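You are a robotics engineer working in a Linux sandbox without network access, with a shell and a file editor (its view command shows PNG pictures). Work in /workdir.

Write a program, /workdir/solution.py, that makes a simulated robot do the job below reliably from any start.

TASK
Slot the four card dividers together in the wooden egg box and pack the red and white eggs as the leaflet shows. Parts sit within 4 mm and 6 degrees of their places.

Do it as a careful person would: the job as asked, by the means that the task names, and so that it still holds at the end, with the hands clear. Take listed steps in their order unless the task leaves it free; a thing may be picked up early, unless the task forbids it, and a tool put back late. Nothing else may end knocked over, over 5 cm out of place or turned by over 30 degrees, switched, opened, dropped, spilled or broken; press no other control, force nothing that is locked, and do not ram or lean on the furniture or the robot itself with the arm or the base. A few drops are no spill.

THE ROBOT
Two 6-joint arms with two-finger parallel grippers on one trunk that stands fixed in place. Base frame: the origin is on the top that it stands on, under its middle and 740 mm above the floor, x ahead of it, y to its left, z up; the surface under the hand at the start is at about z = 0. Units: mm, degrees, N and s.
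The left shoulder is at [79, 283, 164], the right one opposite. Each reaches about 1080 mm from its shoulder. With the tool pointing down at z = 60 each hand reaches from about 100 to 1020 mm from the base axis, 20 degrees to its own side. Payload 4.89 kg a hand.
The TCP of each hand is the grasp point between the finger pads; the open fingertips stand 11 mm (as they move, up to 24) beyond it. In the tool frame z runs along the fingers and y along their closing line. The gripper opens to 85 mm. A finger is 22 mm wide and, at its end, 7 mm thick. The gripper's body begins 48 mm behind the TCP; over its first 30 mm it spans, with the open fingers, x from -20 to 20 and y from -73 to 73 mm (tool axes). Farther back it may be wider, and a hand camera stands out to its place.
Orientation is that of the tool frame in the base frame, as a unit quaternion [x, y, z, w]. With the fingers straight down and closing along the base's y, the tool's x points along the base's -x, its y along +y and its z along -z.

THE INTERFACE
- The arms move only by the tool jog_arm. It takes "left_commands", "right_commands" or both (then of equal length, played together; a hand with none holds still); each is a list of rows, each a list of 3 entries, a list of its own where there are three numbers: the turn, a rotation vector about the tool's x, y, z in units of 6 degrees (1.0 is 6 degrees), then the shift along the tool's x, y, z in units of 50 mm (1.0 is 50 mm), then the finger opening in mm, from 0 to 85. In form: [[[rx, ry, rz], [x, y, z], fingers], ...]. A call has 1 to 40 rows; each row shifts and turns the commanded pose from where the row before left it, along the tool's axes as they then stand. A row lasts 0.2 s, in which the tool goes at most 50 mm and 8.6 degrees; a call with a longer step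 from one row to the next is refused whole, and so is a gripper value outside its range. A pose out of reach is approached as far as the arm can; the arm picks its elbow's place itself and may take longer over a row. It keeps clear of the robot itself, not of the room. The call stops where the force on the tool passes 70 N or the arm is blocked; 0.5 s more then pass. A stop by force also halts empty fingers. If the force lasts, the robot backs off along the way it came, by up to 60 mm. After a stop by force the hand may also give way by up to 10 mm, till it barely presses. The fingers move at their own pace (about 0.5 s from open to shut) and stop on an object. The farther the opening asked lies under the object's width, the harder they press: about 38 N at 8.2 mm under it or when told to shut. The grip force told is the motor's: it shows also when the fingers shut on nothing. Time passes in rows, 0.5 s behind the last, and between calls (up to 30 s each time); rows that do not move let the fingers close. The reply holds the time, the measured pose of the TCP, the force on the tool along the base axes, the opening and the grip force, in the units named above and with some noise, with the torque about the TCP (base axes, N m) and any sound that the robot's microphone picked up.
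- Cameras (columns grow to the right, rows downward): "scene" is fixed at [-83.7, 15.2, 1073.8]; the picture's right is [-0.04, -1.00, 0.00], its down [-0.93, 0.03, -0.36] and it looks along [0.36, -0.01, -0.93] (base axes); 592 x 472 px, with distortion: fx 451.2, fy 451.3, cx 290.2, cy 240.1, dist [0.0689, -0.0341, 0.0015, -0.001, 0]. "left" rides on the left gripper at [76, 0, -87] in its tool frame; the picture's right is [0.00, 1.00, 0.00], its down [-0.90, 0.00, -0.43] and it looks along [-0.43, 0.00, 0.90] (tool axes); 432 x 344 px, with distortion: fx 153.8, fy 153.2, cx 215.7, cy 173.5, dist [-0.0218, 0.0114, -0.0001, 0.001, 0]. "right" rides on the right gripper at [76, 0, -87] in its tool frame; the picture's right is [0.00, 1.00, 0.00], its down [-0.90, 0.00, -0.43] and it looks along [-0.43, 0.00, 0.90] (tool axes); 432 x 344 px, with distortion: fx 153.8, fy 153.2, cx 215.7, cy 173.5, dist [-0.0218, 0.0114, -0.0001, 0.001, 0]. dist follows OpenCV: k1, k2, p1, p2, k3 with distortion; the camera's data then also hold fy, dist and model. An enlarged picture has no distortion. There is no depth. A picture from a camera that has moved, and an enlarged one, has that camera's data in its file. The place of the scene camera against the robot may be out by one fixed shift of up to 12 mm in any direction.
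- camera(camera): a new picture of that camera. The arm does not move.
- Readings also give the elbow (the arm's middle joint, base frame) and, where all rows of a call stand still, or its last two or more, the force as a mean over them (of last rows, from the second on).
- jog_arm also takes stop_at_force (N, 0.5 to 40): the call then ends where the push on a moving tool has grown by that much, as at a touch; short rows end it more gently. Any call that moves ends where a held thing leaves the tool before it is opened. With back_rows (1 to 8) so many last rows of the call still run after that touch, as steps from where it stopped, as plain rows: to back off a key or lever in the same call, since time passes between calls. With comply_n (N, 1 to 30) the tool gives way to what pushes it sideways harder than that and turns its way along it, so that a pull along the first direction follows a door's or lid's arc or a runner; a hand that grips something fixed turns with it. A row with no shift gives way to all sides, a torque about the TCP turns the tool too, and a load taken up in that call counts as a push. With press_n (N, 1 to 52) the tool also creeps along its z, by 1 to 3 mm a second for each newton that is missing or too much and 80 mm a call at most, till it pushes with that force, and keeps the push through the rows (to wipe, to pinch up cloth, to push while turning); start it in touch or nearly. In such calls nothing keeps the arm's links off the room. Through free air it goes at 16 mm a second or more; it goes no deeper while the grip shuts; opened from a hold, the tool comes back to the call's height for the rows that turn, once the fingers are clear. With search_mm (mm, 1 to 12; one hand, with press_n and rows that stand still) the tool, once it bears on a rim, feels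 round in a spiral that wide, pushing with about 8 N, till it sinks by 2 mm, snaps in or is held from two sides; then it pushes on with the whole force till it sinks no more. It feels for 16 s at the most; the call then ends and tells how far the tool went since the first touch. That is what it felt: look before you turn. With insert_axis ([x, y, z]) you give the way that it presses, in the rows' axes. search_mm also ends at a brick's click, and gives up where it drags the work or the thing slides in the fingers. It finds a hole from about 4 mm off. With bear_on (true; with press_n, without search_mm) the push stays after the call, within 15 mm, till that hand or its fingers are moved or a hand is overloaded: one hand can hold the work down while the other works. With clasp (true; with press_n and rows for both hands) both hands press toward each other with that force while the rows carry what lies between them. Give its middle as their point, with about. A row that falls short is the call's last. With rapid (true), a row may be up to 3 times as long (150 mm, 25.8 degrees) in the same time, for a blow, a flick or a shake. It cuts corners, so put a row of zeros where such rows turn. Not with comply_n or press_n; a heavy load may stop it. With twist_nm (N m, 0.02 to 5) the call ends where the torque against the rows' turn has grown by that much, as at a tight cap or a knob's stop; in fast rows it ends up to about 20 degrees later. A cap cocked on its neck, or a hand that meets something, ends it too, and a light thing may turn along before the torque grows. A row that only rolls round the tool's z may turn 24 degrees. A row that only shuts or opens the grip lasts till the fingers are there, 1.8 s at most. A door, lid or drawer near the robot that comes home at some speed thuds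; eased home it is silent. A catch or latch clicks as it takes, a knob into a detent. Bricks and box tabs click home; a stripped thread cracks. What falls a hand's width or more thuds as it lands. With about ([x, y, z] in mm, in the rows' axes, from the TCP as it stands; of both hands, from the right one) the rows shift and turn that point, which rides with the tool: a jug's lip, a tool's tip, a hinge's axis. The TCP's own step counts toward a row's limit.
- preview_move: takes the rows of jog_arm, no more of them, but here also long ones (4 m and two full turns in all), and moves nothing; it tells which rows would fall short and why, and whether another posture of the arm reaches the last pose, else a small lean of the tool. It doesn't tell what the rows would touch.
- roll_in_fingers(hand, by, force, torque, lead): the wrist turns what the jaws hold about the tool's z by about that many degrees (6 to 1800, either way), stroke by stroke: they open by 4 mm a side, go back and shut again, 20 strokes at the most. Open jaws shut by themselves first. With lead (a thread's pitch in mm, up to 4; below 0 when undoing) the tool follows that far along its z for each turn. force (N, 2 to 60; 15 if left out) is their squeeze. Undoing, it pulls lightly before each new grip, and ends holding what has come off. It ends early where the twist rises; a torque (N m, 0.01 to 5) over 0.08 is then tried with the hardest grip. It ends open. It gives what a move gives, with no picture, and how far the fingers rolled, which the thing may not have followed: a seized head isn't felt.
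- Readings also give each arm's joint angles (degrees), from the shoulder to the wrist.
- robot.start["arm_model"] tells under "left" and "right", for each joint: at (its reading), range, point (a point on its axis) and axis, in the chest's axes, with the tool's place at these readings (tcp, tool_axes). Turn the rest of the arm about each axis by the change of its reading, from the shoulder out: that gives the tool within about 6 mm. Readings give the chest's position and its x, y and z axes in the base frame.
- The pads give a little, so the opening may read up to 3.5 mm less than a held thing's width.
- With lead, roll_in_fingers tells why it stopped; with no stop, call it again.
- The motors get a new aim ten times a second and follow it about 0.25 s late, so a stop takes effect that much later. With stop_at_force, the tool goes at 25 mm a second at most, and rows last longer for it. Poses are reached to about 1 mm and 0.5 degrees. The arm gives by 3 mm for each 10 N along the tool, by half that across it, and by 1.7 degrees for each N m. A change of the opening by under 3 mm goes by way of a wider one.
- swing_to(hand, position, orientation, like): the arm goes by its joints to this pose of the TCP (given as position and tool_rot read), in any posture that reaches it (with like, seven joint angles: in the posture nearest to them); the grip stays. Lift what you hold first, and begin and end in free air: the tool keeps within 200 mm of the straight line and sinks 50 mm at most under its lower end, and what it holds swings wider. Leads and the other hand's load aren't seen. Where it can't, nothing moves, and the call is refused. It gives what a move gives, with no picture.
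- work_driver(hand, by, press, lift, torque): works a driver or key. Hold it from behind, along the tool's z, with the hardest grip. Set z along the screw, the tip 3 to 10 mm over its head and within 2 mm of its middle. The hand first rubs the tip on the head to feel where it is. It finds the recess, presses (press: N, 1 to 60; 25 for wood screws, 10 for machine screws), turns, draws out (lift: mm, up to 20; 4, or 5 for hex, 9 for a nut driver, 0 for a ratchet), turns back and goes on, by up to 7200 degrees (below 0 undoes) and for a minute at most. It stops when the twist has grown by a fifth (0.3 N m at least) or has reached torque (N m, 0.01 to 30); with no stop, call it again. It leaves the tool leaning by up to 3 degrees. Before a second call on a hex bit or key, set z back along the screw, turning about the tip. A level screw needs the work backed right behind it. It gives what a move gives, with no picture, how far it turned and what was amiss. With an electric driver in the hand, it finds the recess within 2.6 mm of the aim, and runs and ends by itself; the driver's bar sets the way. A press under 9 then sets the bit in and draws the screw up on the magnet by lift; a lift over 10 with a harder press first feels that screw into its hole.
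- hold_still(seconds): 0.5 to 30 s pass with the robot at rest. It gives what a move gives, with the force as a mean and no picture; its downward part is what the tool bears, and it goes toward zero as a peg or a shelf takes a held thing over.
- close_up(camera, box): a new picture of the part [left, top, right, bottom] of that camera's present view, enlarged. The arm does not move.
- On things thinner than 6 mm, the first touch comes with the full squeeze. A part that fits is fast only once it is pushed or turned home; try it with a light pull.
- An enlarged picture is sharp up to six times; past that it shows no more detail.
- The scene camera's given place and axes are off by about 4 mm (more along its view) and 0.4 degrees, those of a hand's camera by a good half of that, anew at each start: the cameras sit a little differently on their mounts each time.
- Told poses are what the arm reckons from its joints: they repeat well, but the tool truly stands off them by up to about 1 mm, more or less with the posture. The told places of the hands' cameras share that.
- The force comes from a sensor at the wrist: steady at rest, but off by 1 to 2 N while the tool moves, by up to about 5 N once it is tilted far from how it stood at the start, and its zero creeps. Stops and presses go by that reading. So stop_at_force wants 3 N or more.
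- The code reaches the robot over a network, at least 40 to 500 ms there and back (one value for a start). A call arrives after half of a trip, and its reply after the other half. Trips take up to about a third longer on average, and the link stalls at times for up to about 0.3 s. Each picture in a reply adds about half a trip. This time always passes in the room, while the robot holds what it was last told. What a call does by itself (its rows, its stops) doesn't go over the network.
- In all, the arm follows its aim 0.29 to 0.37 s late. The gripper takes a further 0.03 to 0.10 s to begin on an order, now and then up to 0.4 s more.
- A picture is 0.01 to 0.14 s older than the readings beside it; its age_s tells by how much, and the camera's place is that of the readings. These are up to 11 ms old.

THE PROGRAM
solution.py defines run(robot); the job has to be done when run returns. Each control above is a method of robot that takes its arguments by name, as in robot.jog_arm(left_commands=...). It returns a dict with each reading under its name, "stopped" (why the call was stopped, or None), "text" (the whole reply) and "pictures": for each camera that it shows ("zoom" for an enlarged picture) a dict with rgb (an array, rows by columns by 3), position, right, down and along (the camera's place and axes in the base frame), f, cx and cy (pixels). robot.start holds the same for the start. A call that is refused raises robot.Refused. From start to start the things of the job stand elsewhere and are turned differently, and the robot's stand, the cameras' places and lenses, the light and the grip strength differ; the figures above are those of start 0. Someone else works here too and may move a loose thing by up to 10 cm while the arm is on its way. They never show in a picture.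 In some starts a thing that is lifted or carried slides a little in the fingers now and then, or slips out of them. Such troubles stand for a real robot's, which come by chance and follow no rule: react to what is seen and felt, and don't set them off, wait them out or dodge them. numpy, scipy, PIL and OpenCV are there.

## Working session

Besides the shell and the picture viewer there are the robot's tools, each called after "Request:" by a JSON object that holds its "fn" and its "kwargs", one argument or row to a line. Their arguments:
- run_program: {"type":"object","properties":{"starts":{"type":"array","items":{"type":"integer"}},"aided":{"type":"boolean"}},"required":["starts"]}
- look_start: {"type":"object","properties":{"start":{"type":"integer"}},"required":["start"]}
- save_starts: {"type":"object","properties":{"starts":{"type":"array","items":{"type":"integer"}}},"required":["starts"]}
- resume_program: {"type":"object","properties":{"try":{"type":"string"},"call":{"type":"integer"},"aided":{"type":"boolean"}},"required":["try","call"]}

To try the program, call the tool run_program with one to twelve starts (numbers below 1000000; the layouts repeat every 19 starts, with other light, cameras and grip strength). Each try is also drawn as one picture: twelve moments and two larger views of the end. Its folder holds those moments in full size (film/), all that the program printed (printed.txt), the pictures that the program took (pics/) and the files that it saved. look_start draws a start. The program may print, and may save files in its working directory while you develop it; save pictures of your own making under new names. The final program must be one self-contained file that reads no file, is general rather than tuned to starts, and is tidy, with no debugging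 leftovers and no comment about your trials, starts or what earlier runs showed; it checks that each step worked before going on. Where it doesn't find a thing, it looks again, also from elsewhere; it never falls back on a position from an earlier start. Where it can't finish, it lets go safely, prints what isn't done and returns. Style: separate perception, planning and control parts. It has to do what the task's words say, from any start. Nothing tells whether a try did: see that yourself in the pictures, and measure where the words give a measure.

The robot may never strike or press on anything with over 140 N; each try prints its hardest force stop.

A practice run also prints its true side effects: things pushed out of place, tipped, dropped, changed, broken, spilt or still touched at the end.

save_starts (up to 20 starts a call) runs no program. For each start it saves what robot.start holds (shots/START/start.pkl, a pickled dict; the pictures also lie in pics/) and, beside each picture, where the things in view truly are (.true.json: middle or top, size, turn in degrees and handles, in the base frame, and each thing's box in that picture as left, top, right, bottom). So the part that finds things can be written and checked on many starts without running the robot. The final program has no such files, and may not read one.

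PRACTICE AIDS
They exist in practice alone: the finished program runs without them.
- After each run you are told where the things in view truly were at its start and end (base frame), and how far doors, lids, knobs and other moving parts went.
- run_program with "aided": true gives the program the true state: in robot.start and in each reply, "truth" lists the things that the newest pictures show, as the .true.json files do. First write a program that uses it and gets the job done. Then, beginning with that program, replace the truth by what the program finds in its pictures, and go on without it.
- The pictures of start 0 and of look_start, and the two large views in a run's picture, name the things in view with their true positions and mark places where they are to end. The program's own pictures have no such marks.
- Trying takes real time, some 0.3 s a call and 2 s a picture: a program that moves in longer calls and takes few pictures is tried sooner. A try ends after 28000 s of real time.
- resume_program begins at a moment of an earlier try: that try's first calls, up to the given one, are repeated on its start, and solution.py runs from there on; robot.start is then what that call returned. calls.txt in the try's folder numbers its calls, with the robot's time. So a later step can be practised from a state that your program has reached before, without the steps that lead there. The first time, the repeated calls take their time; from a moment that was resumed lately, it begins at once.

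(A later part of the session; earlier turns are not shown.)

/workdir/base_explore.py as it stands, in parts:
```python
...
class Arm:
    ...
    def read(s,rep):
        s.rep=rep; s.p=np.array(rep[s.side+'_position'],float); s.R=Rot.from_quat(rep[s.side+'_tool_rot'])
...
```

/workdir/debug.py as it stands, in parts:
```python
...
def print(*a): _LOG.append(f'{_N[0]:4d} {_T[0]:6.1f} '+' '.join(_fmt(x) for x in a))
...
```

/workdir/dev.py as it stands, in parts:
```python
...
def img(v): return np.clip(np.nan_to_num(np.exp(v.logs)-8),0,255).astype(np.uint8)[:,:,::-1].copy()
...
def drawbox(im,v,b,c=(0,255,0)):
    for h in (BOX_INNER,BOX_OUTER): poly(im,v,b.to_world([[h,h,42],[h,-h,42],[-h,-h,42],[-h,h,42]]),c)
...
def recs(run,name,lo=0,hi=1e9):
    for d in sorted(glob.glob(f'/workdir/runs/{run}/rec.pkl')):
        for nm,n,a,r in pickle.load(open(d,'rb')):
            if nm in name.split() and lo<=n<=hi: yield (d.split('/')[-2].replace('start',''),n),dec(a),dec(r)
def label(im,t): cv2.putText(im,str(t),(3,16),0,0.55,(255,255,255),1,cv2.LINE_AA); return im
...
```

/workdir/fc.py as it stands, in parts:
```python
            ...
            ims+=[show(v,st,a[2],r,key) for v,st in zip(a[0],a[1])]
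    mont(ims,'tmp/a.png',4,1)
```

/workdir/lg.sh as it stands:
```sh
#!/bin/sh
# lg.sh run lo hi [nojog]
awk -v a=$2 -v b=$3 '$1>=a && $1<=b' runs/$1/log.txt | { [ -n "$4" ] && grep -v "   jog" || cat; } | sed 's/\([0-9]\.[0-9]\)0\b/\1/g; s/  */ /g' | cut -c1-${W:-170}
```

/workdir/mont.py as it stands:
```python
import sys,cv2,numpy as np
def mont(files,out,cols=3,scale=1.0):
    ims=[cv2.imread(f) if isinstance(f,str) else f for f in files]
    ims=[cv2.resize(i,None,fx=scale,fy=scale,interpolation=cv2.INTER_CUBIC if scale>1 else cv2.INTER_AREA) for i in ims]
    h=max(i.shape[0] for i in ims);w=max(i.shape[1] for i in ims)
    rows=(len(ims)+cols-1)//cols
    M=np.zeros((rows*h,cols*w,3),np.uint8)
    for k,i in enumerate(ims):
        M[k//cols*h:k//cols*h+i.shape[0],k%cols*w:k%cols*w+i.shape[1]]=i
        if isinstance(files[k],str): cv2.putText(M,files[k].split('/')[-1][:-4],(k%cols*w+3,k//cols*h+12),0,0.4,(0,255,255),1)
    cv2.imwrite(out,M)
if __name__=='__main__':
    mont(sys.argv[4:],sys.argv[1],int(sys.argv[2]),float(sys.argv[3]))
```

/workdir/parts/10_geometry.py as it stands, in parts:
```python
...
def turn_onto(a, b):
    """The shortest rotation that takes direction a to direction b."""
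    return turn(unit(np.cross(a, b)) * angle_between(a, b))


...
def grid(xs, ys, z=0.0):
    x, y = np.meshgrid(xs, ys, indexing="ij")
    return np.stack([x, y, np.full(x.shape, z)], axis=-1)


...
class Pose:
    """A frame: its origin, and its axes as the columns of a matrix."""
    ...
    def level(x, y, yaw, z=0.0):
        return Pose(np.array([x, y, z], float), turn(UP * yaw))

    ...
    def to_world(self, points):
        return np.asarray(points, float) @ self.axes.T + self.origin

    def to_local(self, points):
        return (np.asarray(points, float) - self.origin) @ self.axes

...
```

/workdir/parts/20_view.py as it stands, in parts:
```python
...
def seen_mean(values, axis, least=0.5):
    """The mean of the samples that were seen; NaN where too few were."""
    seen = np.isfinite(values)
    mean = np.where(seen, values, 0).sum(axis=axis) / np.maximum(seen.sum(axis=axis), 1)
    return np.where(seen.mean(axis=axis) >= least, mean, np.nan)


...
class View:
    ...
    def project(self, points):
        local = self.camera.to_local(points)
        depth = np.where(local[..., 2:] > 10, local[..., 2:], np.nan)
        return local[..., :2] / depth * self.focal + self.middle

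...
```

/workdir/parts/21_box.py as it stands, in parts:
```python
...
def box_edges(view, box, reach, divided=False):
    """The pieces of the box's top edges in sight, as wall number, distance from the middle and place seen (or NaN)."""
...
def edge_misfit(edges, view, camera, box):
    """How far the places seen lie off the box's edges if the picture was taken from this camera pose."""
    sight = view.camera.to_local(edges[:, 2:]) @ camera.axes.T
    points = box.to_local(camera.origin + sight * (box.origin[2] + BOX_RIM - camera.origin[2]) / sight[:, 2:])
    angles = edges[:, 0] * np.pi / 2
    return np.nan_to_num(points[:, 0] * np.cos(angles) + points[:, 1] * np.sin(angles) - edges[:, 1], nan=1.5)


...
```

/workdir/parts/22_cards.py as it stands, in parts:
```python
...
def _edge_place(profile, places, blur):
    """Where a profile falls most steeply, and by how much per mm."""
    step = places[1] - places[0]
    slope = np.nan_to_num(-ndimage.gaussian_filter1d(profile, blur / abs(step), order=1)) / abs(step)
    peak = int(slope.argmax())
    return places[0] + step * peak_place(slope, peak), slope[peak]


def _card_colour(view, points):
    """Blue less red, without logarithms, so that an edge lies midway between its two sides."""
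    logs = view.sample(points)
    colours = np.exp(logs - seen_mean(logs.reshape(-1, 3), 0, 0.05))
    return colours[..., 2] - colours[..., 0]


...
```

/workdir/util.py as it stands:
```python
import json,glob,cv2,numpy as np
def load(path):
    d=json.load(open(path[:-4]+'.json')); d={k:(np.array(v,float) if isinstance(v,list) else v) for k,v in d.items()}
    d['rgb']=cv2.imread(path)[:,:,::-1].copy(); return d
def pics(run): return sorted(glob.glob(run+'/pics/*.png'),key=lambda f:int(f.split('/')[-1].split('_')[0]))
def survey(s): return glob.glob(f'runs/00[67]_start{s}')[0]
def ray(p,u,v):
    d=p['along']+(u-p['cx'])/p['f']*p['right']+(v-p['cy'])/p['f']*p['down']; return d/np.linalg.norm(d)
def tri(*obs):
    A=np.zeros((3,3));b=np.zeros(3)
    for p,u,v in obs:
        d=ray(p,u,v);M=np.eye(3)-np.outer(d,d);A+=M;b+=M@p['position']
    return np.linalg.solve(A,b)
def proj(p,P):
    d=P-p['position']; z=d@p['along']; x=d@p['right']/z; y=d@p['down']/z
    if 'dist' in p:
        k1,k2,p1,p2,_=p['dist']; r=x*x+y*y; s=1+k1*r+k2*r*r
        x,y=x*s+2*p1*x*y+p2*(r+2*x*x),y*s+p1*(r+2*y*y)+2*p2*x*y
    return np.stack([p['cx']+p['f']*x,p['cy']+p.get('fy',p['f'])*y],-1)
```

```bash
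cd /workdir && ./lg.sh 014_start23 296 312 | cut -c1-150; echo; ./lg.sh 014_start37 88 126 | cut -c1-130; echo; ./lg.sh 014_start33 0 40 n
```

```text
 296 464.5 measure_egg W[380.3 -86.3 31.7] t0 4.0 => W[380.4 -85.8 31.8] t0
 298 467.8 jog r 6 (380.7, -86.4, 109.9) F (0.3, 0.1, -0.4) M (-0.02, 0.05, 0.03) 62.4 0.0 
 299 469.2 jog r 2 (380.6, -85.9, 99.5) F (-0.6, 0.4, 0.1) M (-0.04, -0.08, 0.01) 62.4 0.1 
 300 472.3 jog r 11 6.0 (380.9, -85.6, 54.4) F (0.1, 0.2, -0.1) M (-0.02, 0.04, 0.02) 62.4 0.0 
 301 473.6 jog r 1 (380.9, -85.6, 54.4) F (0.1, -0.2, -0.1) M (0.03, 0.05, 0.02) 34.5 0.1 
 302 474.7 jog r 1 (380.9, -85.6, 54.4) F (-0.1, -0.2, -0.3) M (0.05, 0.02, 0.02) 34.5 0.1 
 303 476.0 jog r 1 (380.9, -85.6, 54.4) F (-0.5, -0.1, -0.3) M (0.03, -0.03, 0.02) 62.4 0.0 
 304 478.3 jog r 7 (380.1, -85.7, 99.2) F (0.1, 0.0, -0.9) M (0.0, 0.02, -0.01) 62.4 0.1 
 304 478.3 Looking again: the fingers closed on nothing.
 304 478.3 # survey
 306 482.4 jog r 15 (340.3, -170.3, 440.1) F (-0.2, 0.3, -0.3) M (-0.04, 0.0, -0.01) 62.4 0.1 
 307 482.4 search_box => <[354.6 93.7 0. ] y-23.0>
 308 482.4 measure_egg W[355. 36. 26.] t0 14.34 => None
 308 482.4 # take_egg
 308 482.4 next_egg_transfer => right W[ 458.9 -259.9 30.1] t0 g<[ 458.9 -259.9 52.5] y-140.2> o62 -> (0, -1) c30
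 310 487.4 jog r 12 (458.7, -260.2, 106.9) F (-0.4, 0.4, -0.5) M (-0.06, -0.04, 0.03) 62.4 0.0 
 311 487.4 measure_egg W[ 458.9 -259.9 30.1] t0 0.0 => W[ 459.2 -259.3 30.5] t0
 312 489.5 jog r 2 (458.6, -259.4, 97.6) F (-0.3, 0.1, 0.1) M (0.0, -0.03, 0.02) 62.4 0.0 

 89 96.8 jog l 13 (342.0, 15.9, 102.3) F (-0.5, -0.2, 0.5) M (0.03, -0.07, -0.01) 2.9 23.9 
 90 96.8 fit_box => <[315.3 17.9 0.5] y-89.2>
 91 96.8 held_card card<[ 0. -0.5 10.5] y-0.1>U => card<[-0.4 -0. 10.5] y1.0>U
 92 98.5 jog l 2 (340.7, 18.2, 99.2) F (-0.1, -0.3, 0.0) M (0.06, -0.04, -0.01) 2.9 23.7 
 93 100.9 jog l 12 5.0 (341.5, 18.7, 84.1) F (-0.4, -0.3, 0.2) M (0.07, -0.03, -0.03) 2.9 23.6 STOP
 93 100.9 short 31.06
 94 102.6 jog l 5 (341.3, 19.0, 103.5) F (-0.6, -0.6, -0.8) M (0.09, -0.1, -0.02) 2.9 24.2 
 95 102.6 held_card card<[-0.4 -0. 10.5] y1.0>U => card<[-0.7 -0. 10.5] y1.0>U
 96 104.0 jog l 2 (340.0, 18.9, 98.6) F (-0.1, -0.5, 0.0) M (0.06, 0.0, 0.0) 2.9 23.8 
 97 106.3 jog l 12 5.0 (340.4, 18.5, 83.7) F (-0.3, -0.2, -0.2) M (0.03, -0.06, -0.01) 2.9 23.8 STOP
 97 106.3 short 30.66
 98 108.1 jog l 5 (340.4, 18.7, 103.1) F (-0.5, -0.5, -0.5) M (0.07, -0.08, -0.03) 2.9 23.8 
 99 108.1 held_card card<[-0.7 -0. 10.5] y1.0>U => card<[-0.6 -0. 10.5] y1.0>U
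 100 109.5 jog l 2 (341.6, 18.8, 98.6) F (-0.3, 0.0, 0.4) M (0.0, -0.04, 0.0) 2.9 23.4 
 101 112.3 jog l 12 5.0 (341.6, 18.6, 81.4) F (-0.2, -0.2, 0.1) M (0.11, 0.02, -0.08) 3.1 24.3 STOP
 101 112.3 short 28.36
 102 114.3 jog l 6 (342.0, 19.3, 102.8) F (0.2, -0.4, -0.2) M (0.04, 0.03, -0.02) 2.9 23.4 
 103 114.3 held_card card<[-0.6 -0. 10.5] y1.0>U => card<[-0.3 -0. 10.5] y1.0>U
 104 115.7 jog l 2 (341.5, 20.5, 98.9) F (-0.2, -0.5, -0.2) M (0.07, -0.06, -0.01) 2.9 23.9 
 105 118.1 jog l 12 5.0 (341.3, 20.2, 82.7) F (-0.9, -1.2, 0.1) M (0.13, 0.01, -0.09) 3.1 23.7 STOP
 105 118.1 short 29.66
 106 119.8 jog l 5 (341.9, 20.6, 103.7) F (-0.3, -0.4, -0.6) M (0.06, -0.03, -0.02) 2.9 23.4 
 107 119.8 held_card card<[-0.3 -0. 10.5] y1.0>U => card<[-0.4 -0. 10.5] y1.0>U
 108 121.2 jog l 2 (341.0, 17.4, 99.3) F (0.1, 0.2, -0.1) M (-0.05, 0.0, -0.01) 2.9 23.8 
 109 123.7 jog l 12 5.0 (341.0, 17.4, 82.1) F (-0.9, -0.4, 1.2) M (0.11, -0.06, -0.04) 3.1 24.4 STOP
 109 123.7 short 29.06
 110 125.7 jog l 6 (340.9, 17.4, 103.5) F (0.1, -0.3, -0.5) M (0.04, 0.01, 0.0) 2.9 23.9 
 111 125.7 held_card card<[-0.4 -0. 10.5] y1.0>U => card<[-0.2 -0. 10.5] y1.0>U
 112 127.0 jog l 2 (339.8, 18.4, 99.1) F (-0.3, -0.6, 0.0) M (0.1, -0.06, 0.0) 2.9 23.9 
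 113 130.4 jog l 12 5.0 (340.3, 17.7, 79.2) F (-0.1, -0.2, 1.7) M (0.15, 0.0, 0.0) 2.9 23.9 STOP
 113 130.4 short 26.16
 114 132.3 jog l 6 (340.3, 18.5, 103.6) F (-0.3, -0.1, -0.5) M (0.01, -0.04, -0.03) 2.9 23.9 
 115 132.3 held_card card<[-0.2 -0. 10.5] y1.0>U => card<[ 0.1 0. 10.5] y1.0>U
 116 133.7 jog l 2 (342.1, 18.7, 99.1) F (0.2, -0.6, 0.0) M (0.06, 0.03, -0.01) 2.9 23.9 
 117 137.0 jog l 12 5.0 (341.9, 18.1, 77.7) F (-0.6, -0.6, -0.5) M (0.06, 0.04, -0.08) 3.1 23.9 STOP
 117 137.0 short 24.66
 118 138.9 jog l 6 (342.5, 18.4, 103.6) F (-0.4, -0.3, -0.3) M (0.05, -0.05, -0.01) 2.9 24.0 
 118 138.9 Looking again: the card doesn't enter its grooves.
 118 138.9 # slot_card left
 119 138.9 fit_box => <[315.5 17.9 0.2] y-89.1>
 120 138.9 held_card card<[ 0.1 0. 10.5] y1.0>U => card<[ 0. 0. 10.5] y1.0>U
 121 140.7 jog l 2 (341.5, 18.3, 99.1) F (0.2, -0.1, -0.2) M (0.0, 0.01, 0.01) 2.9 24.0 
 122 144.3 jog l 12 5.0 (341.5, 18.1, 77.7) F (0.1, -0.9, 0.4) M (0.03, 0.0, -0.06) 3.1 23.9 STOP
 122 144.3 short 25.05
 123 146.2 jog l 6 (342.3, 18.9, 103.2) F (0.2, -0.4, -1.0) M (0.04, 0.03, 0.02) 2.9 23.8 
 124 146.2 held_card card<[ 0. 0. 10.5] y1.0>U => card<[ 0.1 0. 10.5] y1.0>U
 125 147.6 jog l 2 (341.0, 18.9, 98.6) F (0.5, -0.1, 0.1) M (0.02, 0.09, -0.01) 2.9 24.2 
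 126 150.6 jog l 12 5.0 (340.8, 18.0, 79.2) F (0.4, -0.7, 0.4) M (0.08, 0.05, -0.01) 2.9 23.7 STOP
 126 150.6 short 26.55

 5 7.9 search_box => <[287.8 21.2 0. ] y5.0>
 8 12.0 search_box => <[290.9 17.5 0. ] y5.0>
 8 12.0 find_leaflet => <[ 519. -117. 0.] y4.0> [1.7s]
 10 12.0 # calibrate left
 13 19.8 fit_box => <[288.7 18. -0.2] y-86.1>
 16 23.1 fit_box => <[289.3 19.2 -0.6] y-86.0>
 19 27.7 fit_box => None
 22 32.6 fit_box => None
 25 35.6 fit_box => <[289.1 19.9 -0.3] y-86.1>
 25 35.6 Looking again: the box didn't stay put while it was measured.
 28 39.8 search_box => <[287.9 21.1 0. ] y5.0>
 31 43.3 search_box => <[289.1 17.2 0. ] y3.0>
 31 43.3 find_leaflet => <[ 519. -117. 0.] y4.0> [1.9s]
 32 43.3 # calibrate left
 35 51.2 fit_box => <[288.7 18.1 -0.1] y-86.1>
 38 54.4 fit_box => <[289.3 19.3 -0.6] y-86.0>
```

```bash
cd /workdir && for d in runs/014_*; do echo -n "${d#runs/014_} : "; awk '/# take_egg/{exit} /# slot_card/{printf " |"} / short /{printf " %.0f",$4} /held_card/{y=$0; sub(/.*=> /,"",y); sub(/.* y/,"",y); sub(/[> ].*/,"",y); if(y!=last)printf " (y%s)",y; last=y}' $d/log.txt; echo; done; for d in runs/012_*; do echo -n "${d#runs/012_} : "; awk '/# take_egg/{exit} /# slot_card/{printf " |"} / short /{printf " %.0f",$4}' $d/log.txt; echo; done; ./lg.sh 014_start37 0 88 n | grep -v measure_egg| cut -c1-150;  ./lg.sh 014_start37 126 140 | cut -c1-130
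```

```text
start20 :  | (y-179.5) 0 | 26 -0 | -0 | (y0.5) 27 25 27 25 -0
start22 :  | (y-179.0) 0 | (y-179.1) 27 26 -0 | (y-179.0) -0 | 26 27 (y-179.1) -0
start23 :  | (y-180.0) -1 | (y180.0) -0 | (y-180.0) -1 | 3
start25 :  | (y179.9) -0 | -0 | -0 | -0
start26 :  | (y-179.6) -1 | 26 26 26 -1 | -0 | -0
start27 :  | (y-179.1) -1 | -0 | 0 | -0
start28 :  | (y-179.5) -1 | (y-179.6) -0 | -1 | (y0.5) -1
start30 :  | (y179.6) -1 | (y179.5) -1 | (y179.6) -1 | -1
start32 :  | (y-179.4) -0 | (y-179.3) -1 | (y-179.4) 2 | -0
start33 :  | (y178.9) 26 -1 | 27 (y178.8) 27 27 (y178.9) -1 | 27 (y178.8) -1 | (y-1.1) -1
start35 :  | (y-179.2) -0 | (y-179.1) 1 | (y-179.2) -0 | (y-179.1) -1
start37 :  | (y1.0) 31 31 28 30 29 26 25 | 25 27 3 | (y-179.0) -0 | (y-179.1) 27 26 -1 | (y1.0) 25 16 (y0.9) 15 -0
start0 :  | 25 27 27 | -0 | 26 0 | -0 | -0
start10 :  | -0 | -1 | -0 | 2
start13 :  | 27 -0 | 26 0 | -0 | 4
start14 :  | 0 | 0 | -0 | -0
start15 :  | -1 | -0 | -0 | 24 26 -0
start17 :  | 26 27 -1
start2 :  | -1 | -0 | -1 | -0
start3 :  | 27 28 0 | -0 | 26 -0 | 25 -0
start5 :  | -0 | 30 31 3 | 26 -0 | 26 -0
start7 :  | 26 -0 | 26 -0 | -0 | -0
start8 :  | -0
start9 :  | -0 | 0 | -0 | -0
 5 8.0 search_box => <[314.6 11.7 0. ] y1.0>
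 8 11.5 search_box => <[316.2 17. 0. ] y1.0>
 8 11.5 find_leaflet => <[523.5 -45.5 0. ] y-1.0> [1.9s]
 10 11.5 # calibrate left
 13 19.0 fit_box => <[314.2 15.1 -8.4] y-89.2>
 16 22.0 fit_box => <[313.9 15.1 -8.2] y-89.3>
 19 26.5 fit_box => <[318.3 16.4 -7.9] y-89.3>
 22 30.9 fit_box => None
 25 33.8 fit_box => <[316.6 20.5 -8.3] y-89.2>
 25 33.8 fit_mount <[ 76.1 1.1 -87.3] y90.1 l155> => (<[ 79.6 1.7 -95.3] y90.1 l154>, <[315.4 17.9 -0.1] y-89.2>, 0.18)
 25 33.8 # calibrate right
 30 42.4 fit_box => <[315.9 17.6 -4.7] y-89.4>
 33 45.4 fit_box => <[315.7 16.9 -3.9] y-89.4>
 36 49.8 fit_box => <[316.7 15.6 -3.9] y-89.5>
 39 54.4 fit_box => <[315.2 14.4 -3.9] y-89.5>
 42 57.3 fit_box => <[315.7 13.8 -4.6] y-89.4>
 42 57.3 fit_mount <[ 75.7 -0.6 -87. ] y90.1 l155> => (<[ 76.2 -0.3 -91.5] y89.9 l155>, <[315.6 15.7 -0.1] y-89.2>, 0.3)
 42 57.3 # survey
 45 61.4 search_box => <[313.1 15.7 0. ] y1.0>
 59 69.3 search_box => <[315.6 15.7 0. ] y1.0>
 76 80.6 fit_card <[362.5 227.9 36. ] y90.0> => <[364.9 226.6 36. ] y90.2>
 76 80.6 stands_upright => True
 76 80.6 notch_contrast => -0.0
 77 80.6 fit_card <[322.5 223.9 36. ] y90.0> => <[322.8 226.5 36. ] y90.2>
 77 80.6 stands_upright => True
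 77 80.6 notch_contrast => 1.15
 78 80.6 fit_card <[280.5 221.9 36. ] y90.0> => <[280.7 226.7 36. ] y90.2>
 78 80.6 stands_upright => True
 78 80.6 notch_contrast => 0.01
 79 80.6 fit_card <[238.5 223.9 36. ] y90.0> => <[238.3 226. 36. ] y90.1>
 79 80.6 stands_upright => True
 79 80.6 notch_contrast => 1.08
 79 80.6 # take_card
 79 80.6 next_card_transfer => left card<[322.8 226.5 36. ] y90.2>U g<[322.8 226.5 46.5] y90.2> o20 -> <[ 0. 26. 42.] y0.0> c14
 82 85.0 fit_card <[322.8 226.5 36. ] y90.2> => <[322.6 226.2 36. ] y90.1>
 87 93.2 # slot_card left
 126 150.6 jog l 12 5.0 (340.8, 18.0, 79.2) F (0.4, -0.7, 0.4) M (0.08, 0.05, -0.01) 2.9 23.7 STOP
 126 150.6 short 26.55
 127 152.5 jog l 6 (340.8, 18.0, 102.7) F (0.0, -0.1, -0.8) M (-0.01, 0.01, -0.02) 2.9 23.9 
 128 152.5 held_card card<[ 0.1 0. 10.5] y1.0>U => card<[ 0.1 0. 10.5] y1.0>U
 129 153.9 jog l 2 (342.0, 18.2, 99.1) F (0.3, -0.2, 0.1) M (0.02, 0.02, -0.01) 2.9 24.2 
 130 157.1 jog l 12 5.0 (342.2, 18.1, 75.9) F (0.5, -0.5, 0.6) M (0.04, -0.04, -0.21) 3.1 23.7 
 131 159.8 jog l 12 9.0 (342.0, 18.7, 56.0) F (-0.4, -0.3, 1.2) M (0.02, -0.07, -0.26) 3.1 24.1 STOP
 131 159.8 short 3.35
 132 161.0 jog l 1 (342.0, 18.7, 56.0) F (-0.1, -0.4, 0.0) M (0.05, -0.01, -0.02) 16.1 0.2 
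 133 162.9 jog l 6 (342.0, 18.6, 95.6) F (0.2, 0.1, -1.0) M (-0.02, 0.02, -0.01) 16.1 0.0 
 133 162.9 # check_seat left <[ 0. 26. 42.] y0.0>
 135 165.4 jog l 7 (247.0, -14.3, 124.6) F (0.2, 0.0, -0.3) M (0.0, 0.03, -0.02) 16.1 0.0 
 136 165.4 fit_box => <[316.3 18.2 0.2] y-89.0>
 136 165.4 card_rise => [-1.3 1.4]
 136 165.4 # survey
 138 169.9 jog l 16 (449.7, 339.0, 430.6) F (-0.4, -0.7, -0.2) M (0.08, -0.05, -0.03) 16.1 0.1 
 139 169.9 search_box => <[313.9 13.1 0. ] y1.0>
 140 169.9 measure_egg W[ 448.8 -252.6 29.7] t0 0.0 => W[ 447.6 -254.3 29.9] t0
```

```bash
cd /workdir && cat parts/21_box.py
```

```text
# =============================================================================
# Perception: the box, and the hand cameras' mounts measured on it
# =============================================================================

EDGE_PIECES = np.outer([-1, 1], [6.0, 17.0, 35.0, 46.0, 57.0, 68.0]).ravel()     # along a wall, clear of the grooves


def search_box(view, around, reach):
    """The rough place of the box: where four bright, wood-coloured ridges form its rim."""
    step = 2.5
    steps = np.arange(-reach - 100, reach + 100, step)
    points = grid(steps, steps, BOX_RIM)
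    wood = coolness(view.table_colour())
    middle = (BOX_OUTER + BOX_INNER) / 2 / step
    best_score, best = 0.3, None
    for yaw in np.arange(-45.0, 45.0, 2.0):
        frame = Pose.level(around[0], around[1], yaw)
        logs = view.sample(frame.to_world(points))
        light = logs[..., 0] + logs[..., 1]
        wooden = coolness(logs) < wood + 0.2
        walls = []
        for axis, sign in itertools.product((0, 1), (1, -1)):
            inner = shifted(light, -sign, axis) - shifted(light, -4 * sign, axis)
            outer = shifted(light, sign, axis) - shifted(light, 4 * sign, axis)
            ridge = np.nan_to_num(np.clip(inner / 0.3, -1, 1) * 0.6 + np.clip(outer / 0.3, 0, 1) * 0.4) * wooden
            walls.append(shifted(along_mean(ridge, 2 * BOX_INNER / step, 1 - axis), sign * middle, axis))
        score = (np.mean(walls, axis=0) + np.min(walls, axis=0)) / 2
        place = np.unravel_index(score.argmax(), score.shape)
        if score[place] > best_score:
            best_score, best = score[place], Pose.level(*frame.to_world(points[place])[:2], yaw)
    return best


def along_grain(view, box):
    """The box's frame with x along the grain of its empty floor."""
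    steps = np.arange(-48.0, 48.1, 3.0)
    floor = coolness(view.sample(box.to_world(grid(steps, steps, BOX_FLOOR))))
    stripes = [np.nansum(np.abs(np.diff(seen_mean(floor, axis)[::4]))) for axis in (0, 1)]
    return box if stripes[0] > stripes[1] else box @ Pose.level(0, 0, -90)


def edge_slopes(view, frame, edge, offsets):
    """For each piece of a wall's or divider's top edge, how much the picture looks like that edge at these offsets."""
    step = offsets[1] - offsets[0]
    alongs = (EDGE_PIECES[:, None] + np.linspace(-5.5, 5.5, 23)).ravel()
    logs = view.sample(frame.to_world(grid(edge + offsets, alongs, BOX_RIM))).reshape(len(offsets), -1, 23, 3)
    logs = seen_mean(logs, 2, 0.8)
    colours = np.exp(logs - seen_mean(logs, 0, 0.1))
    blur = max(0.3, 0.7 * view.pixel_size(frame.origin)) / step
    slopes = ndimage.gaussian_filter1d(colours, blur, axis=0, order=1, truncate=2.5).T / step
    if edge < BOX_INNER:
        return 0.5 * np.sign(edge - GROOVE_OFFSET) * (slopes[0] - slopes[2])
    brighter = slopes[:2].mean(axis=0)
    if edge == BOX_OUTER:
        return np.maximum(-brighter, 0.4 * brighter)
    card_beyond = shifted(coolness(logs), 1.5 / step, 0).T > seen_mean(coolness(logs).ravel(), 0, 0.0) + 0.25
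    return brighter * ~card_beyond


def box_edges(view, box, reach, divided=False):
    """The pieces of the box's top edges in sight, as wall number, distance from the middle and place seen (or NaN)."""
    step = 0.2
    offsets = np.arange(-reach - 5, reach + 5, step)
    frames = [box @ Pose.level(0, 0, 90 * wall) for wall in range(4)]
    pieces, slopes = [], []
    for wall, frame in enumerate(frames):
        far_side = np.sign(GROOVE_OFFSET - frame.to_local(view.camera.origin)[0]) * CARD_THICKNESS / 2
        for edge in [BOX_INNER, BOX_OUTER] + divided * [GROOVE_OFFSET + far_side]:
            pieces += [(wall, edge, along) for along in EDGE_PIECES]
            slopes += list(edge_slopes(view, frame, edge, offsets))
    walls, edges, alongs = np.array(pieces).T
    votes = np.tanh(np.fmax(slopes, 0) / 0.15) * np.where(edges == BOX_OUTER, 0.5, 1.0)[:, None]
    signs = np.where(walls < 2, 1, -1)

    shifts = np.arange(-reach, reach, step)
    best_score, expected = -1.0, None
    for twist, growth in itertools.product(np.linspace(-0.04, 0.04, 21), np.linspace(-0.06, 0.06, 21)):
        moves = signs[:, None] * shifts + (growth * edges - twist * alongs)[:, None]
        indices = np.clip(np.round((moves - offsets[0]) / step).astype(int), 0, len(offsets) - 1)
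        gains = np.take_along_axis(votes, indices, axis=1)
        totals = np.array([gains[walls % 2 == pair].sum(axis=0) for pair in (0, 1)])
        if totals.max(axis=1).sum() > best_score:
            best_score = totals.max(axis=1).sum()
            expected = indices[np.arange(len(walls)), totals.argmax(axis=1)[walls.astype(int) % 2]]

    found = []
    for (wall, edge, along), slope, index in zip(pieces, slopes, expected):
        low = max(index - 6, 0)
        if np.isfinite(slope[low:index + 7]).all():
            peak = low + int(slope[low:index + 7].argmax())
            plain = abs(peak - index) < 6 and slope[peak] > (0.035 if edge == BOX_OUTER else 0.09)
            offset = offsets[0] + step * peak_place(slope, peak) if plain else np.nan
            found.append([wall, edge, *frames[wall].to_world([edge + offset, along, BOX_RIM])])
    return np.array(found).reshape(-1, 5)


def edge_misfit(edges, view, camera, box):
    """How far the places seen lie off the box's edges if the picture was taken from this camera pose."""
    sight = view.camera.to_local(edges[:, 2:]) @ camera.axes.T
    points = box.to_local(camera.origin + sight * (box.origin[2] + BOX_RIM - camera.origin[2]) / sight[:, 2:])
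    angles = edges[:, 0] * np.pi / 2
    return np.nan_to_num(points[:, 0] * np.cos(angles) + points[:, 1] * np.sin(angles) - edges[:, 1], nan=1.5)


def fit_box(view, guess, divided=False, height_play=0.5):
    """The exact pose of the box from a close picture, or None if it isn't near the guess."""
    edges = box_edges(view, guess, 16.0, divided)

    def residuals(values):
        return np.append(edge_misfit(edges, view, view.camera, Pose.level(*values)), 0.4 * values[3] / height_play)

    fit = least_squares(residuals, [*guess.origin[:2], guess.yaw, 0.0])
    fit = least_squares(residuals, fit.x, loss="cauchy", f_scale=0.3)
    play = np.where(edges[:, 1] < BOX_INNER, GROOVE_HALF_WIDTH - CARD_THICKNESS / 2, 0.0)
    good = np.abs(fit.fun[:-1]) < np.minimum(0.35 + play + 0.4 * view.pixel_size(guess.origin), 1.4)
    weights = np.where(edges[:, 1] == BOX_OUTER, 0.3, 1.0)
    ways = edges[:, 0].astype(int) % 2
    agreeing, in_sight = np.bincount(ways, weights * good, 2), np.bincount(ways, weights, 2)
    lines = [(edges[:, :2] == line).all(axis=1) for line in np.unique(edges[weights == 1, :2], axis=0)]
    if any(line.sum() >= 6 and good[line].mean() < 0.2 for line in lines):
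        return None
    return Pose.level(*fit.x) if (agreeing >= np.maximum(6, 0.55 * in_sight)).all() else None


def fit_mount(views, boxes, mount):
    """The camera's pose on the tool that makes pictures from several sides agree on one box."""
    edges = [box_edges(view, box, 1.0) for view, box in zip(views, boxes)]
    edges = [pieces[np.isfinite(pieces[:, 2])] for pieces in edges]

    def corrected(values):
        return mount @ Pose(values[:3], turn(values[3:6]))

    def residuals(values):
        box = Pose.level(*values[6:])
        misfits = [edge_misfit(e, view, view.tool @ corrected(values), box) for e, view in zip(edges, views)]
        return np.concatenate(misfits + [values[:3] * 0.1, values[3:6], values[9:] * 0.5])

    start = np.r_[np.zeros(6), np.mean([box.origin[:2] for box in boxes], axis=0), boxes[0].yaw, 0.0]
    fit = least_squares(residuals, start, loss="soft_l1", f_scale=0.3)
    return corrected(fit.x), Pose.level(*fit.x[6:]), float(np.percentile(np.abs(fit.fun), 80))
```

```bash
cd /workdir && ls runs/014_start37 | head; sed -n 90,94p runs/014_start37/calls.txt | cut -c1-400; grep -n "GROOVE_HALF_WIDTH" parts/10*; cat > t1.py <<'EOF'
from dev import *
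from dev import _card_colour,_edge_place
last=None
for key,a,r in recs('014_*','held_card'):
    if key[0]==last and cnt>=3: continue
    cnt=cnt+1 if key[0]==last else 1; last=key[0]
    v,load=a
    normal = load.pose.axes[:, 1]
    held = Pose(load.pose.origin * [1, 0, 1], turn_onto(normal, normal * [0, 1, 0]) @ load.pose.axes)
    sign = np.sign(held.axes[0, 0]); across = np.arange(-5, 5, 0.05); rows=[]
    for x in np.arange(50,79,3.):
        profile = seen_mean(_card_colour(v, (v.tool @ held).to_world(grid(sign * np.linspace(x-1.5, x+1.5, 15), across))), 0)
        s=[_edge_place(profile[::way], across[::way], 0.3)[0] for way in (1, -1)]
        if abs(s[0]-s[1]-3)<0.6: rows.append((x,sign*np.mean(s),s[0]-s[1]))
    rows=np.array(rows); f=np.polyfit(rows[:,0],rows[:,1],1)
    print(key,len(rows),'slope %.2f deg; at0 %.2f at64 %.2f w %.2f'%(np.degrees(f[0]),f[1],np.polyval(f,64),rows[:,2].mean()),'cam y %.2f'%v.tool.to_local(v.camera.origin)[1])
EOF
timeout 550 python3 t1.py
```

```text
calls.txt
film
film.png
log.txt
pics
printed.txt
rec.pkl
solution.py
90 97.0 s close_up
91 97.3 s close_up
92 98.5 s jog_arm
93 100.9 s jog_arm
94 102.6 s jog_arm
24:GROOVE_OFFSET, GROOVE_END, GROOVE_HALF_WIDTH = 26.0, 81.5, 2.0
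('014_20', 118) 9 slope -0.17 deg; at0 -0.36 at64 -0.55 w 3.05 cam y 0.51
('014_20', 138) 9 slope -0.13 deg; at0 -0.36 at64 -0.50 w 3.04 cam y 0.51
('014_20', 142) 9 slope -0.20 deg; at0 -0.30 at64 -0.52 w 3.06 cam y 0.51
('014_22', 89) 9 slope -0.05 deg; at0 -1.00 at64 -1.06 w 2.97 cam y 1.21
('014_22', 111) 9 slope 0.04 deg; at0 -1.11 at64 -1.06 w 2.96 cam y 1.21
('014_22', 115) 9 slope -0.09 deg; at0 -0.97 at64 -1.07 w 2.91 cam y 1.21
('014_23', 87) 9 slope -0.12 deg; at0 0.10 at64 -0.04 w 3.02 cam y 0.35
('014_23', 107) 10 slope -0.18 deg; at0 0.24 at64 0.04 w 3.10 cam y 0.35
('014_23', 127) 9 slope -0.17 deg; at0 0.18 at64 -0.02 w 3.01 cam y 0.35
('014_25', 88) 9 slope -0.03 deg; at0 0.16 at64 0.13 w 2.98 cam y 2.14
('014_25', 108) 9 slope 0.02 deg; at0 0.08 at64 0.10 w 2.98 cam y 2.14
('014_25', 128) 9 slope -0.02 deg; at0 0.08 at64 0.06 w 3.07 cam y 2.14
('014_26', 85) 8 slope -0.25 deg; at0 -0.15 at64 -0.43 w 3.12 cam y -1.46
('014_26', 105) 10 slope -0.24 deg; at0 -0.09 at64 -0.36 w 3.19 cam y -1.46
('014_26', 109) 10 slope -0.21 deg; at0 -0.13 at64 -0.36 w 3.18 cam y -1.46
('014_27', 81) 8 slope -0.04 deg; at0 -0.96 at64 -1.00 w 3.12 cam y -1.41
('014_27', 101) 10 slope -0.44 deg; at0 -0.41 at64 -0.91 w 3.28 cam y -1.41
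('014_27', 121) 9 slope -0.07 deg; at0 -0.92 at64 -0.99 w 3.19 cam y -1.41
('014_28', 87) 9 slope -0.11 deg; at0 -0.39 at64 -0.51 w 3.05 cam y 2.65
('014_28', 107) 9 slope -0.09 deg; at0 -0.38 at64 -0.48 w 3.07 cam y 2.65
('014_28', 127) 9 slope -0.04 deg; at0 -0.45 at64 -0.49 w 3.02 cam y 2.65
('014_30', 86) 9 slope 0.11 deg; at0 0.29 at64 0.40 w 3.04 cam y 0.77
('014_30', 108) 10 slope -0.16 deg; at0 0.66 at64 0.48 w 2.81 cam y 0.77
('014_30', 128) 9 slope 0.11 deg; at0 0.31 at64 0.44 w 3.02 cam y 0.77
('014_32', 90) 9 slope -0.23 deg; at0 -0.46 at64 -0.72 w 3.07 cam y 2.65
('014_32', 117) 10 slope -0.19 deg; at0 -0.46 at64 -0.67 w 3.09 cam y 2.65
('014_32', 137) 9 slope -0.24 deg; at0 -0.44 at64 -0.71 w 2.94 cam y 2.65
('014_33', 121) 9 slope 0.01 deg; at0 1.23 at64 1.25 w 3.07 cam y -2.06
('014_33', 125) 9 slope 0.11 deg; at0 1.13 at64 1.26 w 3.04 cam y -2.06
('014_33', 145) 8 slope 0.03 deg; at0 1.22 at64 1.26 w 3.05 cam y -2.06
('014_35', 82) 9 slope -0.06 deg; at0 -0.86 at64 -0.93 w 2.99 cam y 1.23
('014_35', 102) 9 slope -0.02 deg; at0 -0.89 at64 -0.92 w 2.94 cam y 1.23
('014_35', 122) 9 slope -0.00 deg; at0 -0.91 at64 -0.91 w 2.98 cam y 1.23
('014_37', 91) 9 slope 0.08 deg; at0 -1.16 at64 -1.07 w 2.86 cam y 1.68
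('014_37', 95) 8 slope 0.05 deg; at0 -1.17 at64 -1.11 w 2.85 cam y 1.68
('014_37', 99) 9 slope 0.09 deg; at0 -1.21 at64 -1.10 w 2.87 cam y 1.68
```

```bash
cd /workdir && cat > t1.py <<'EOF'
from dev import *
from dev import _card_colour,_edge_place
import re
R=[]
for d in sorted(glob.glob('runs/01[24]_*')):
    run=d[5:]; log=open(d+'/log.txt').read().split('\n')
    jogs={int(l.split()[0]):l for l in log if '   jog' in l}
    box=None
    for key,a,r in recs(run,'held_card fit_box',0,260):
        if not isinstance(a[1],Card): box=r or box; continue
        v,load=a; n=key[1]
        normal = load.pose.axes[:, 1]
        held = Pose(load.pose.origin * [1, 0, 1], turn_onto(normal, normal * [0, 1, 0]) @ load.pose.axes)
        sign = np.sign(held.axes[0, 0]); across = np.arange(-5, 5, 0.05)
        profile = seen_mean(_card_colour(v, (v.tool @ held).to_world(grid(sign * np.linspace(58,70,25), across))), 0)
        seen=sign*np.mean([_edge_place(profile[::way], across[::way], 0.3)[0] for way in (1, -1)])
        if n+2 not in jogs: continue
        def pos(l): return np.array(eval(re.search(r'\([^)]*\)',l).group(0)))
        def F(l): return np.array(eval(re.search(r'F (\([^)]*\))',l).group(1)))
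        ok='STOP' not in jogs[n+2]
        y=v.tool.axes[:,1]; ax=np.abs(box.axes.T@y).argmax(); u=box.axes[:,ax]*np.sign(box.axes[:,ax]@y)
        def off(p):
            o=(p-box.origin)@u; return o-26*np.sign(o)
        R.append((key[0],seen,ok,off(pos(jogs[n+1])),off(pos(jogs[n+2])),off(pos(jogs[n+3])) if ok else np.nan,F(jogs[n+3])@u if ok else np.nan))
pickle.dump(R,open('tmp/ins.pkl','wb'))
for k in sorted({r[0] for r in R},key=lambda k:np.mean([r[1] for r in R if r[0]==k])):
    rr=[r for r in R if r[0]==k]
    print(k,'seen %.2f'%np.mean([r[1] for r in rr]),'ok',[(round(float(r[4]),1),round(float(r[5]),1)) for r in rr if r[2]],'bad',[round(float(r[4]),1) for r in rr if not r[2]])
EOF
timeout 550 python3 t1.py
```

```text
014_37 seen -1.08 ok [(0.7, 0.5), (0.2, -0.0), (-0.8, -1.0), (-0.8, -0.3), (0.6, 0.9), (-0.5, 0.4)] bad [0.2, -0.9, 0.3, 0.1, -0.3, -1.0, 0.6, 0.0, -0.7, 0.2, 0.3, -0.3]
014_22 seen -1.07 ok [(-0.5, -0.7), (-0.4, -0.6), (0.4, -0.1), (-0.6, -0.6)] bad [-0.4, 0.4, -0.3, 0.6]
014_27 seen -0.96 ok [(0.1, 0.1), (0.1, 0.0), (-0.5, -0.4), (-0.2, -0.4)] bad []
012_10 seen -0.95 ok [(-1.0, -0.7), (-0.1, -0.3), (-0.9, -0.6), (-0.6, -0.3)] bad []
014_35 seen -0.92 ok [(-0.3, -0.5), (-0.6, -0.5), (-0.3, 0.0), (-0.5, -0.5)] bad []
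012_14 seen -0.91 ok [(-0.2, -0.2), (0.3, 0.2), (-0.3, -0.7), (-0.6, -0.7)] bad []
012_15 seen -0.75 ok [(0.1, -0.4), (-0.4, -0.4), (-0.4, -0.1), (-0.9, -0.7)] bad [-0.8, -0.7]
014_32 seen -0.69 ok [(-0.3, -0.6), (-0.2, -0.5), (-0.7, -0.8), (-0.4, -0.6)] bad []
012_9 seen -0.69 ok [(-0.2, -0.4), (-1.4, -1.4), (-0.5, -0.1), (-0.7, -1.0)] bad []
014_20 seen -0.55 ok [(0.1, 0.4), (0.5, 0.7), (0.2, -0.0)] bad [0.3, 0.3, -0.9, 0.8]
014_28 seen -0.50 ok [(0.2, 0.1), (-0.1, -0.1), (-0.2, -0.5), (0.2, 0.2)] bad []
012_7 seen -0.44 ok [(0.2, 0.6), (0.1, 0.5), (-0.2, -0.2), (-0.1, 0.2)] bad [0.3, 0.5]
014_26 seen -0.39 ok [(0.2, 0.2), (0.1, 0.2), (0.1, 0.0), (0.4, -0.2)] bad [0.1, 0.4, -0.2]
012_5 seen -0.06 ok [(-0.2, -0.1), (-0.5, -0.2), (0.5, 0.2), (0.5, 0.1)] bad [0.2, -0.2, 0.3, 0.0]
012_8 seen -0.03 ok [(-0.2, -0.5)] bad []
014_23 seen -0.00 ok [(0.5, 0.1), (0.1, 0.4), (0.3, 0.1), (-0.0, 0.1)] bad []
012_17 seen 0.01 ok [(-0.6, -0.4)] bad [-0.0, -0.3]
014_25 seen 0.09 ok [(0.1, 0.2), (-0.1, -0.0), (-0.5, -0.4), (-0.7, -0.2)] bad []
012_2 seen 0.32 ok [(-0.9, -0.5), (-1.0, -0.8), (0.4, 0.4), (0.2, 0.5)] bad []
014_30 seen 0.43 ok [(-0.6, -0.8), (-0.3, -0.4), (0.4, 0.2), (0.2, 0.2)] bad []
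012_0 seen 0.50 ok [(0.6, -0.1), (0.6, 0.7), (0.1, -0.0), (-0.1, -0.6)] bad [-0.4, -0.9, -0.7, 0.1]
012_3 seen 0.69 ok [(-0.6, -0.4), (0.6, 0.2), (-0.2, -0.5), (-0.4, -0.6)] bad [0.6, 0.8, -0.1, -0.5]
012_13 seen 0.81 ok [(0.8, 0.6), (0.6, 0.9), (0.6, 0.8), (0.4, 0.4)] bad [-0.2, 0.8]
014_33 seen 1.26 ok [(0.7, 0.6), (0.6, 0.3), (1.2, 1.4), (0.0, -0.2)] bad [-0.6, 0.6, -0.2, -0.8, -0.1]
```

```bash
cd /workdir && cat > t1.py <<'EOF'
from dev import *
ims=[]
for run,ns in (('014_start33',(19,22)),('014_start37',(22,))):
  for n in ns:
    for key,a,r in recs(run,'fit_box',n,n):
        v,g=a[:2]; e=box_edges(v,g,16.0,False); im=img(v)
        drawbox(im,v,g)
        for p in e:
            if np.isfinite(p[2]): cv2.circle(im,tuple(np.round(v.project(p[2:])).astype(int)),3,(255,0,0),-1)
        fit=least_squares(lambda x:np.append(edge_misfit(e,v,v.camera,Pose.level(*x)),0.4*x[3]/3),[*g.origin[:2],g.yaw,0],loss='cauchy',f_scale=.3)
        print(key,fit.x)
        for line in np.unique(e[:,:2],axis=0): print(line,fit.fun[:-1][(e[:,:2]==line).all(1)])
        ims.append(label(im,key))
cv2.imwrite('tmp/a.png',np.hstack([cv2.resize(i,(600,478)) for i in ims]))
EOF
timeout 550 python3 t1.py; grep -c "fit_box => None" runs/014*/log.txt; ./lg.sh 014_start23 280 297 n
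```

```text
('014_33', 19) [289.   19.6 -86.2   0.1]
[ 0.  76.5] [-0.  -0.2 -0.1 -0.2 -0.2 -0.  -0.   0.   0.   0. ]
[ 0.  88.5] [-0.2 -0.3 -0.2 -0.4  0.1  0.1]
[ 1.  76.5] [1.5 0.2 0.4 0.3 0.3 0.2 0.2 0.1]
[ 1.  88.5] [1.5 1.5 1.5 1.5 1.5]
[ 2.  76.5] [ 1.5  1.5  1.5  1.5  0.1  1.5  1.5  1.5  1.5  1.5 -0. ]
[ 2.  88.5] [-0.   0.1 -0.1 -0.2 -0.   1.5 -0.1 -0.2 -0.3 -0.4 -0.5 -0.8]
[ 3.  76.5] [0.1 0.1 0.1 0.2 0.1 0.1 0.2 0.1 0.1 0.1 0.1 0. ]
[ 3.  88.5] [ 0.  -0.1 -0.   0.1  0.  -0.1  0.1  0.1  0.1 -0.  -0.1 -0.2]
('014_33', 22) [288.6  19.  -86.1  -0.1]
[ 0.  76.5] [-0.   0.   0.3  0.2  0.2  0.1 -0.   0.1 -0.1 -0.  -0.1 -0.2]
[ 0.  88.5] [-0.  -0.1 -0.  -0.  -0.   0.   0.1  0.1  0.1  0.1  0.1  0.1]
[ 1.  76.5] [ 1.5  0.  -0.  -0.1 -0.2  0.1  0.1  0.1  0.2]
[ 1.  88.5] [-0.4 -0.5 -0.6 -0.5 -0.2  0. ]
[ 2.  76.5] [1.5 1.5 1.5 1.5 1.5 1.5]
[ 2.  88.5] [0.2 0.2 0.2 0.1]
[ 3.  76.5] [ 0.1  0.1  0.1  0.2  0.1  0.   0.   0.  -0.  -0.1]
[ 3.  88.5] [-0.1 -0.   0.  -0.1 -0.1 -0.1 -0.  -0.1 -0.1 -0.2 -0.3 -0.3]
('014_37', 22) [317.1  20.4 -89.2  -7.6]
[ 0.  76.5] [-0.   0.1  0.3  0.1  0.1 -0.1 -0.   0.1 -0.  -0.1 -0.1 -0.2]
[ 0.  88.5] [-0.   0.   0.   0.   0.  -0.1  0.1 -0.   0.   0.1  0.  -0. ]
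[ 1.  76.5] [ 0.1 -0.   0.   0.  -0.  -0.2 -0.5 -0.   0.1  0.   0. ]
[ 1.  88.5] [ 1.5  1.5  1.5  1.5 -0.2  1.5  1.5  1.5]
[ 2.  76.5] [ 1.5  1.5  1.5  1.5  1.5 -0.3  1.5  1.5  1.5]
[ 2.  88.5] [ 0.1  0.3  0.1  0.  -0.3  0.1  0.1]
[ 3.  76.5] [ 0.1 -0.   0.1  0.1  0.1  0.   0.   0.   0.  -0. ]
[ 3.  88.5] [ 0.  -0.  -0.1 -0.2  1.5  0.  -0.1 -0.1 -0.1 -0.1 -0.1]
runs/014_start20/log.txt:0
runs/014_start22/log.txt:0
runs/014_start23/log.txt:0
runs/014_start25/log.txt:0
runs/014_start26/log.txt:2
runs/014_start27/log.txt:0
runs/014_start28/log.txt:0
runs/014_start30/log.txt:0
runs/014_start32/log.txt:2
runs/014_start33/log.txt:4
runs/014_start35/log.txt:0
runs/014_start37/log.txt:1
 281 441.8 # set_egg_down right
 284 445.8 fit_box => <[354.6 93.7 0.3] y-111.5>
 285 445.8 held_egg W[ 0.1 -0.5 23.5] t180 b-59 => W[-1.2 0.3 28.5] t177 b-20
 287 453.4 short -3.89
 290 457.0 measure_egg W[373.8 142.7 39.5] t4 b-50 14.34 => W[373.9 141.7 44.9] t0
 290 457.0 # take_egg
 290 457.0 next_egg_transfer => right W[380.3 -86.3 31.7] t0 g<[380.3 -86.3 54.1] y-93.7> o62 -> (0, -1) c26
 293 461.1 measure_egg W[380.3 -86.3 31.7] t0 4.0 => None
 293 461.1 measure_egg W[380.3 -86.3 31.7] t0 4.0 => None
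 296 464.5 measure_egg W[380.3 -86.3 31.7] t0 4.0 => W[380.4 -85.8 31.8] t0
```

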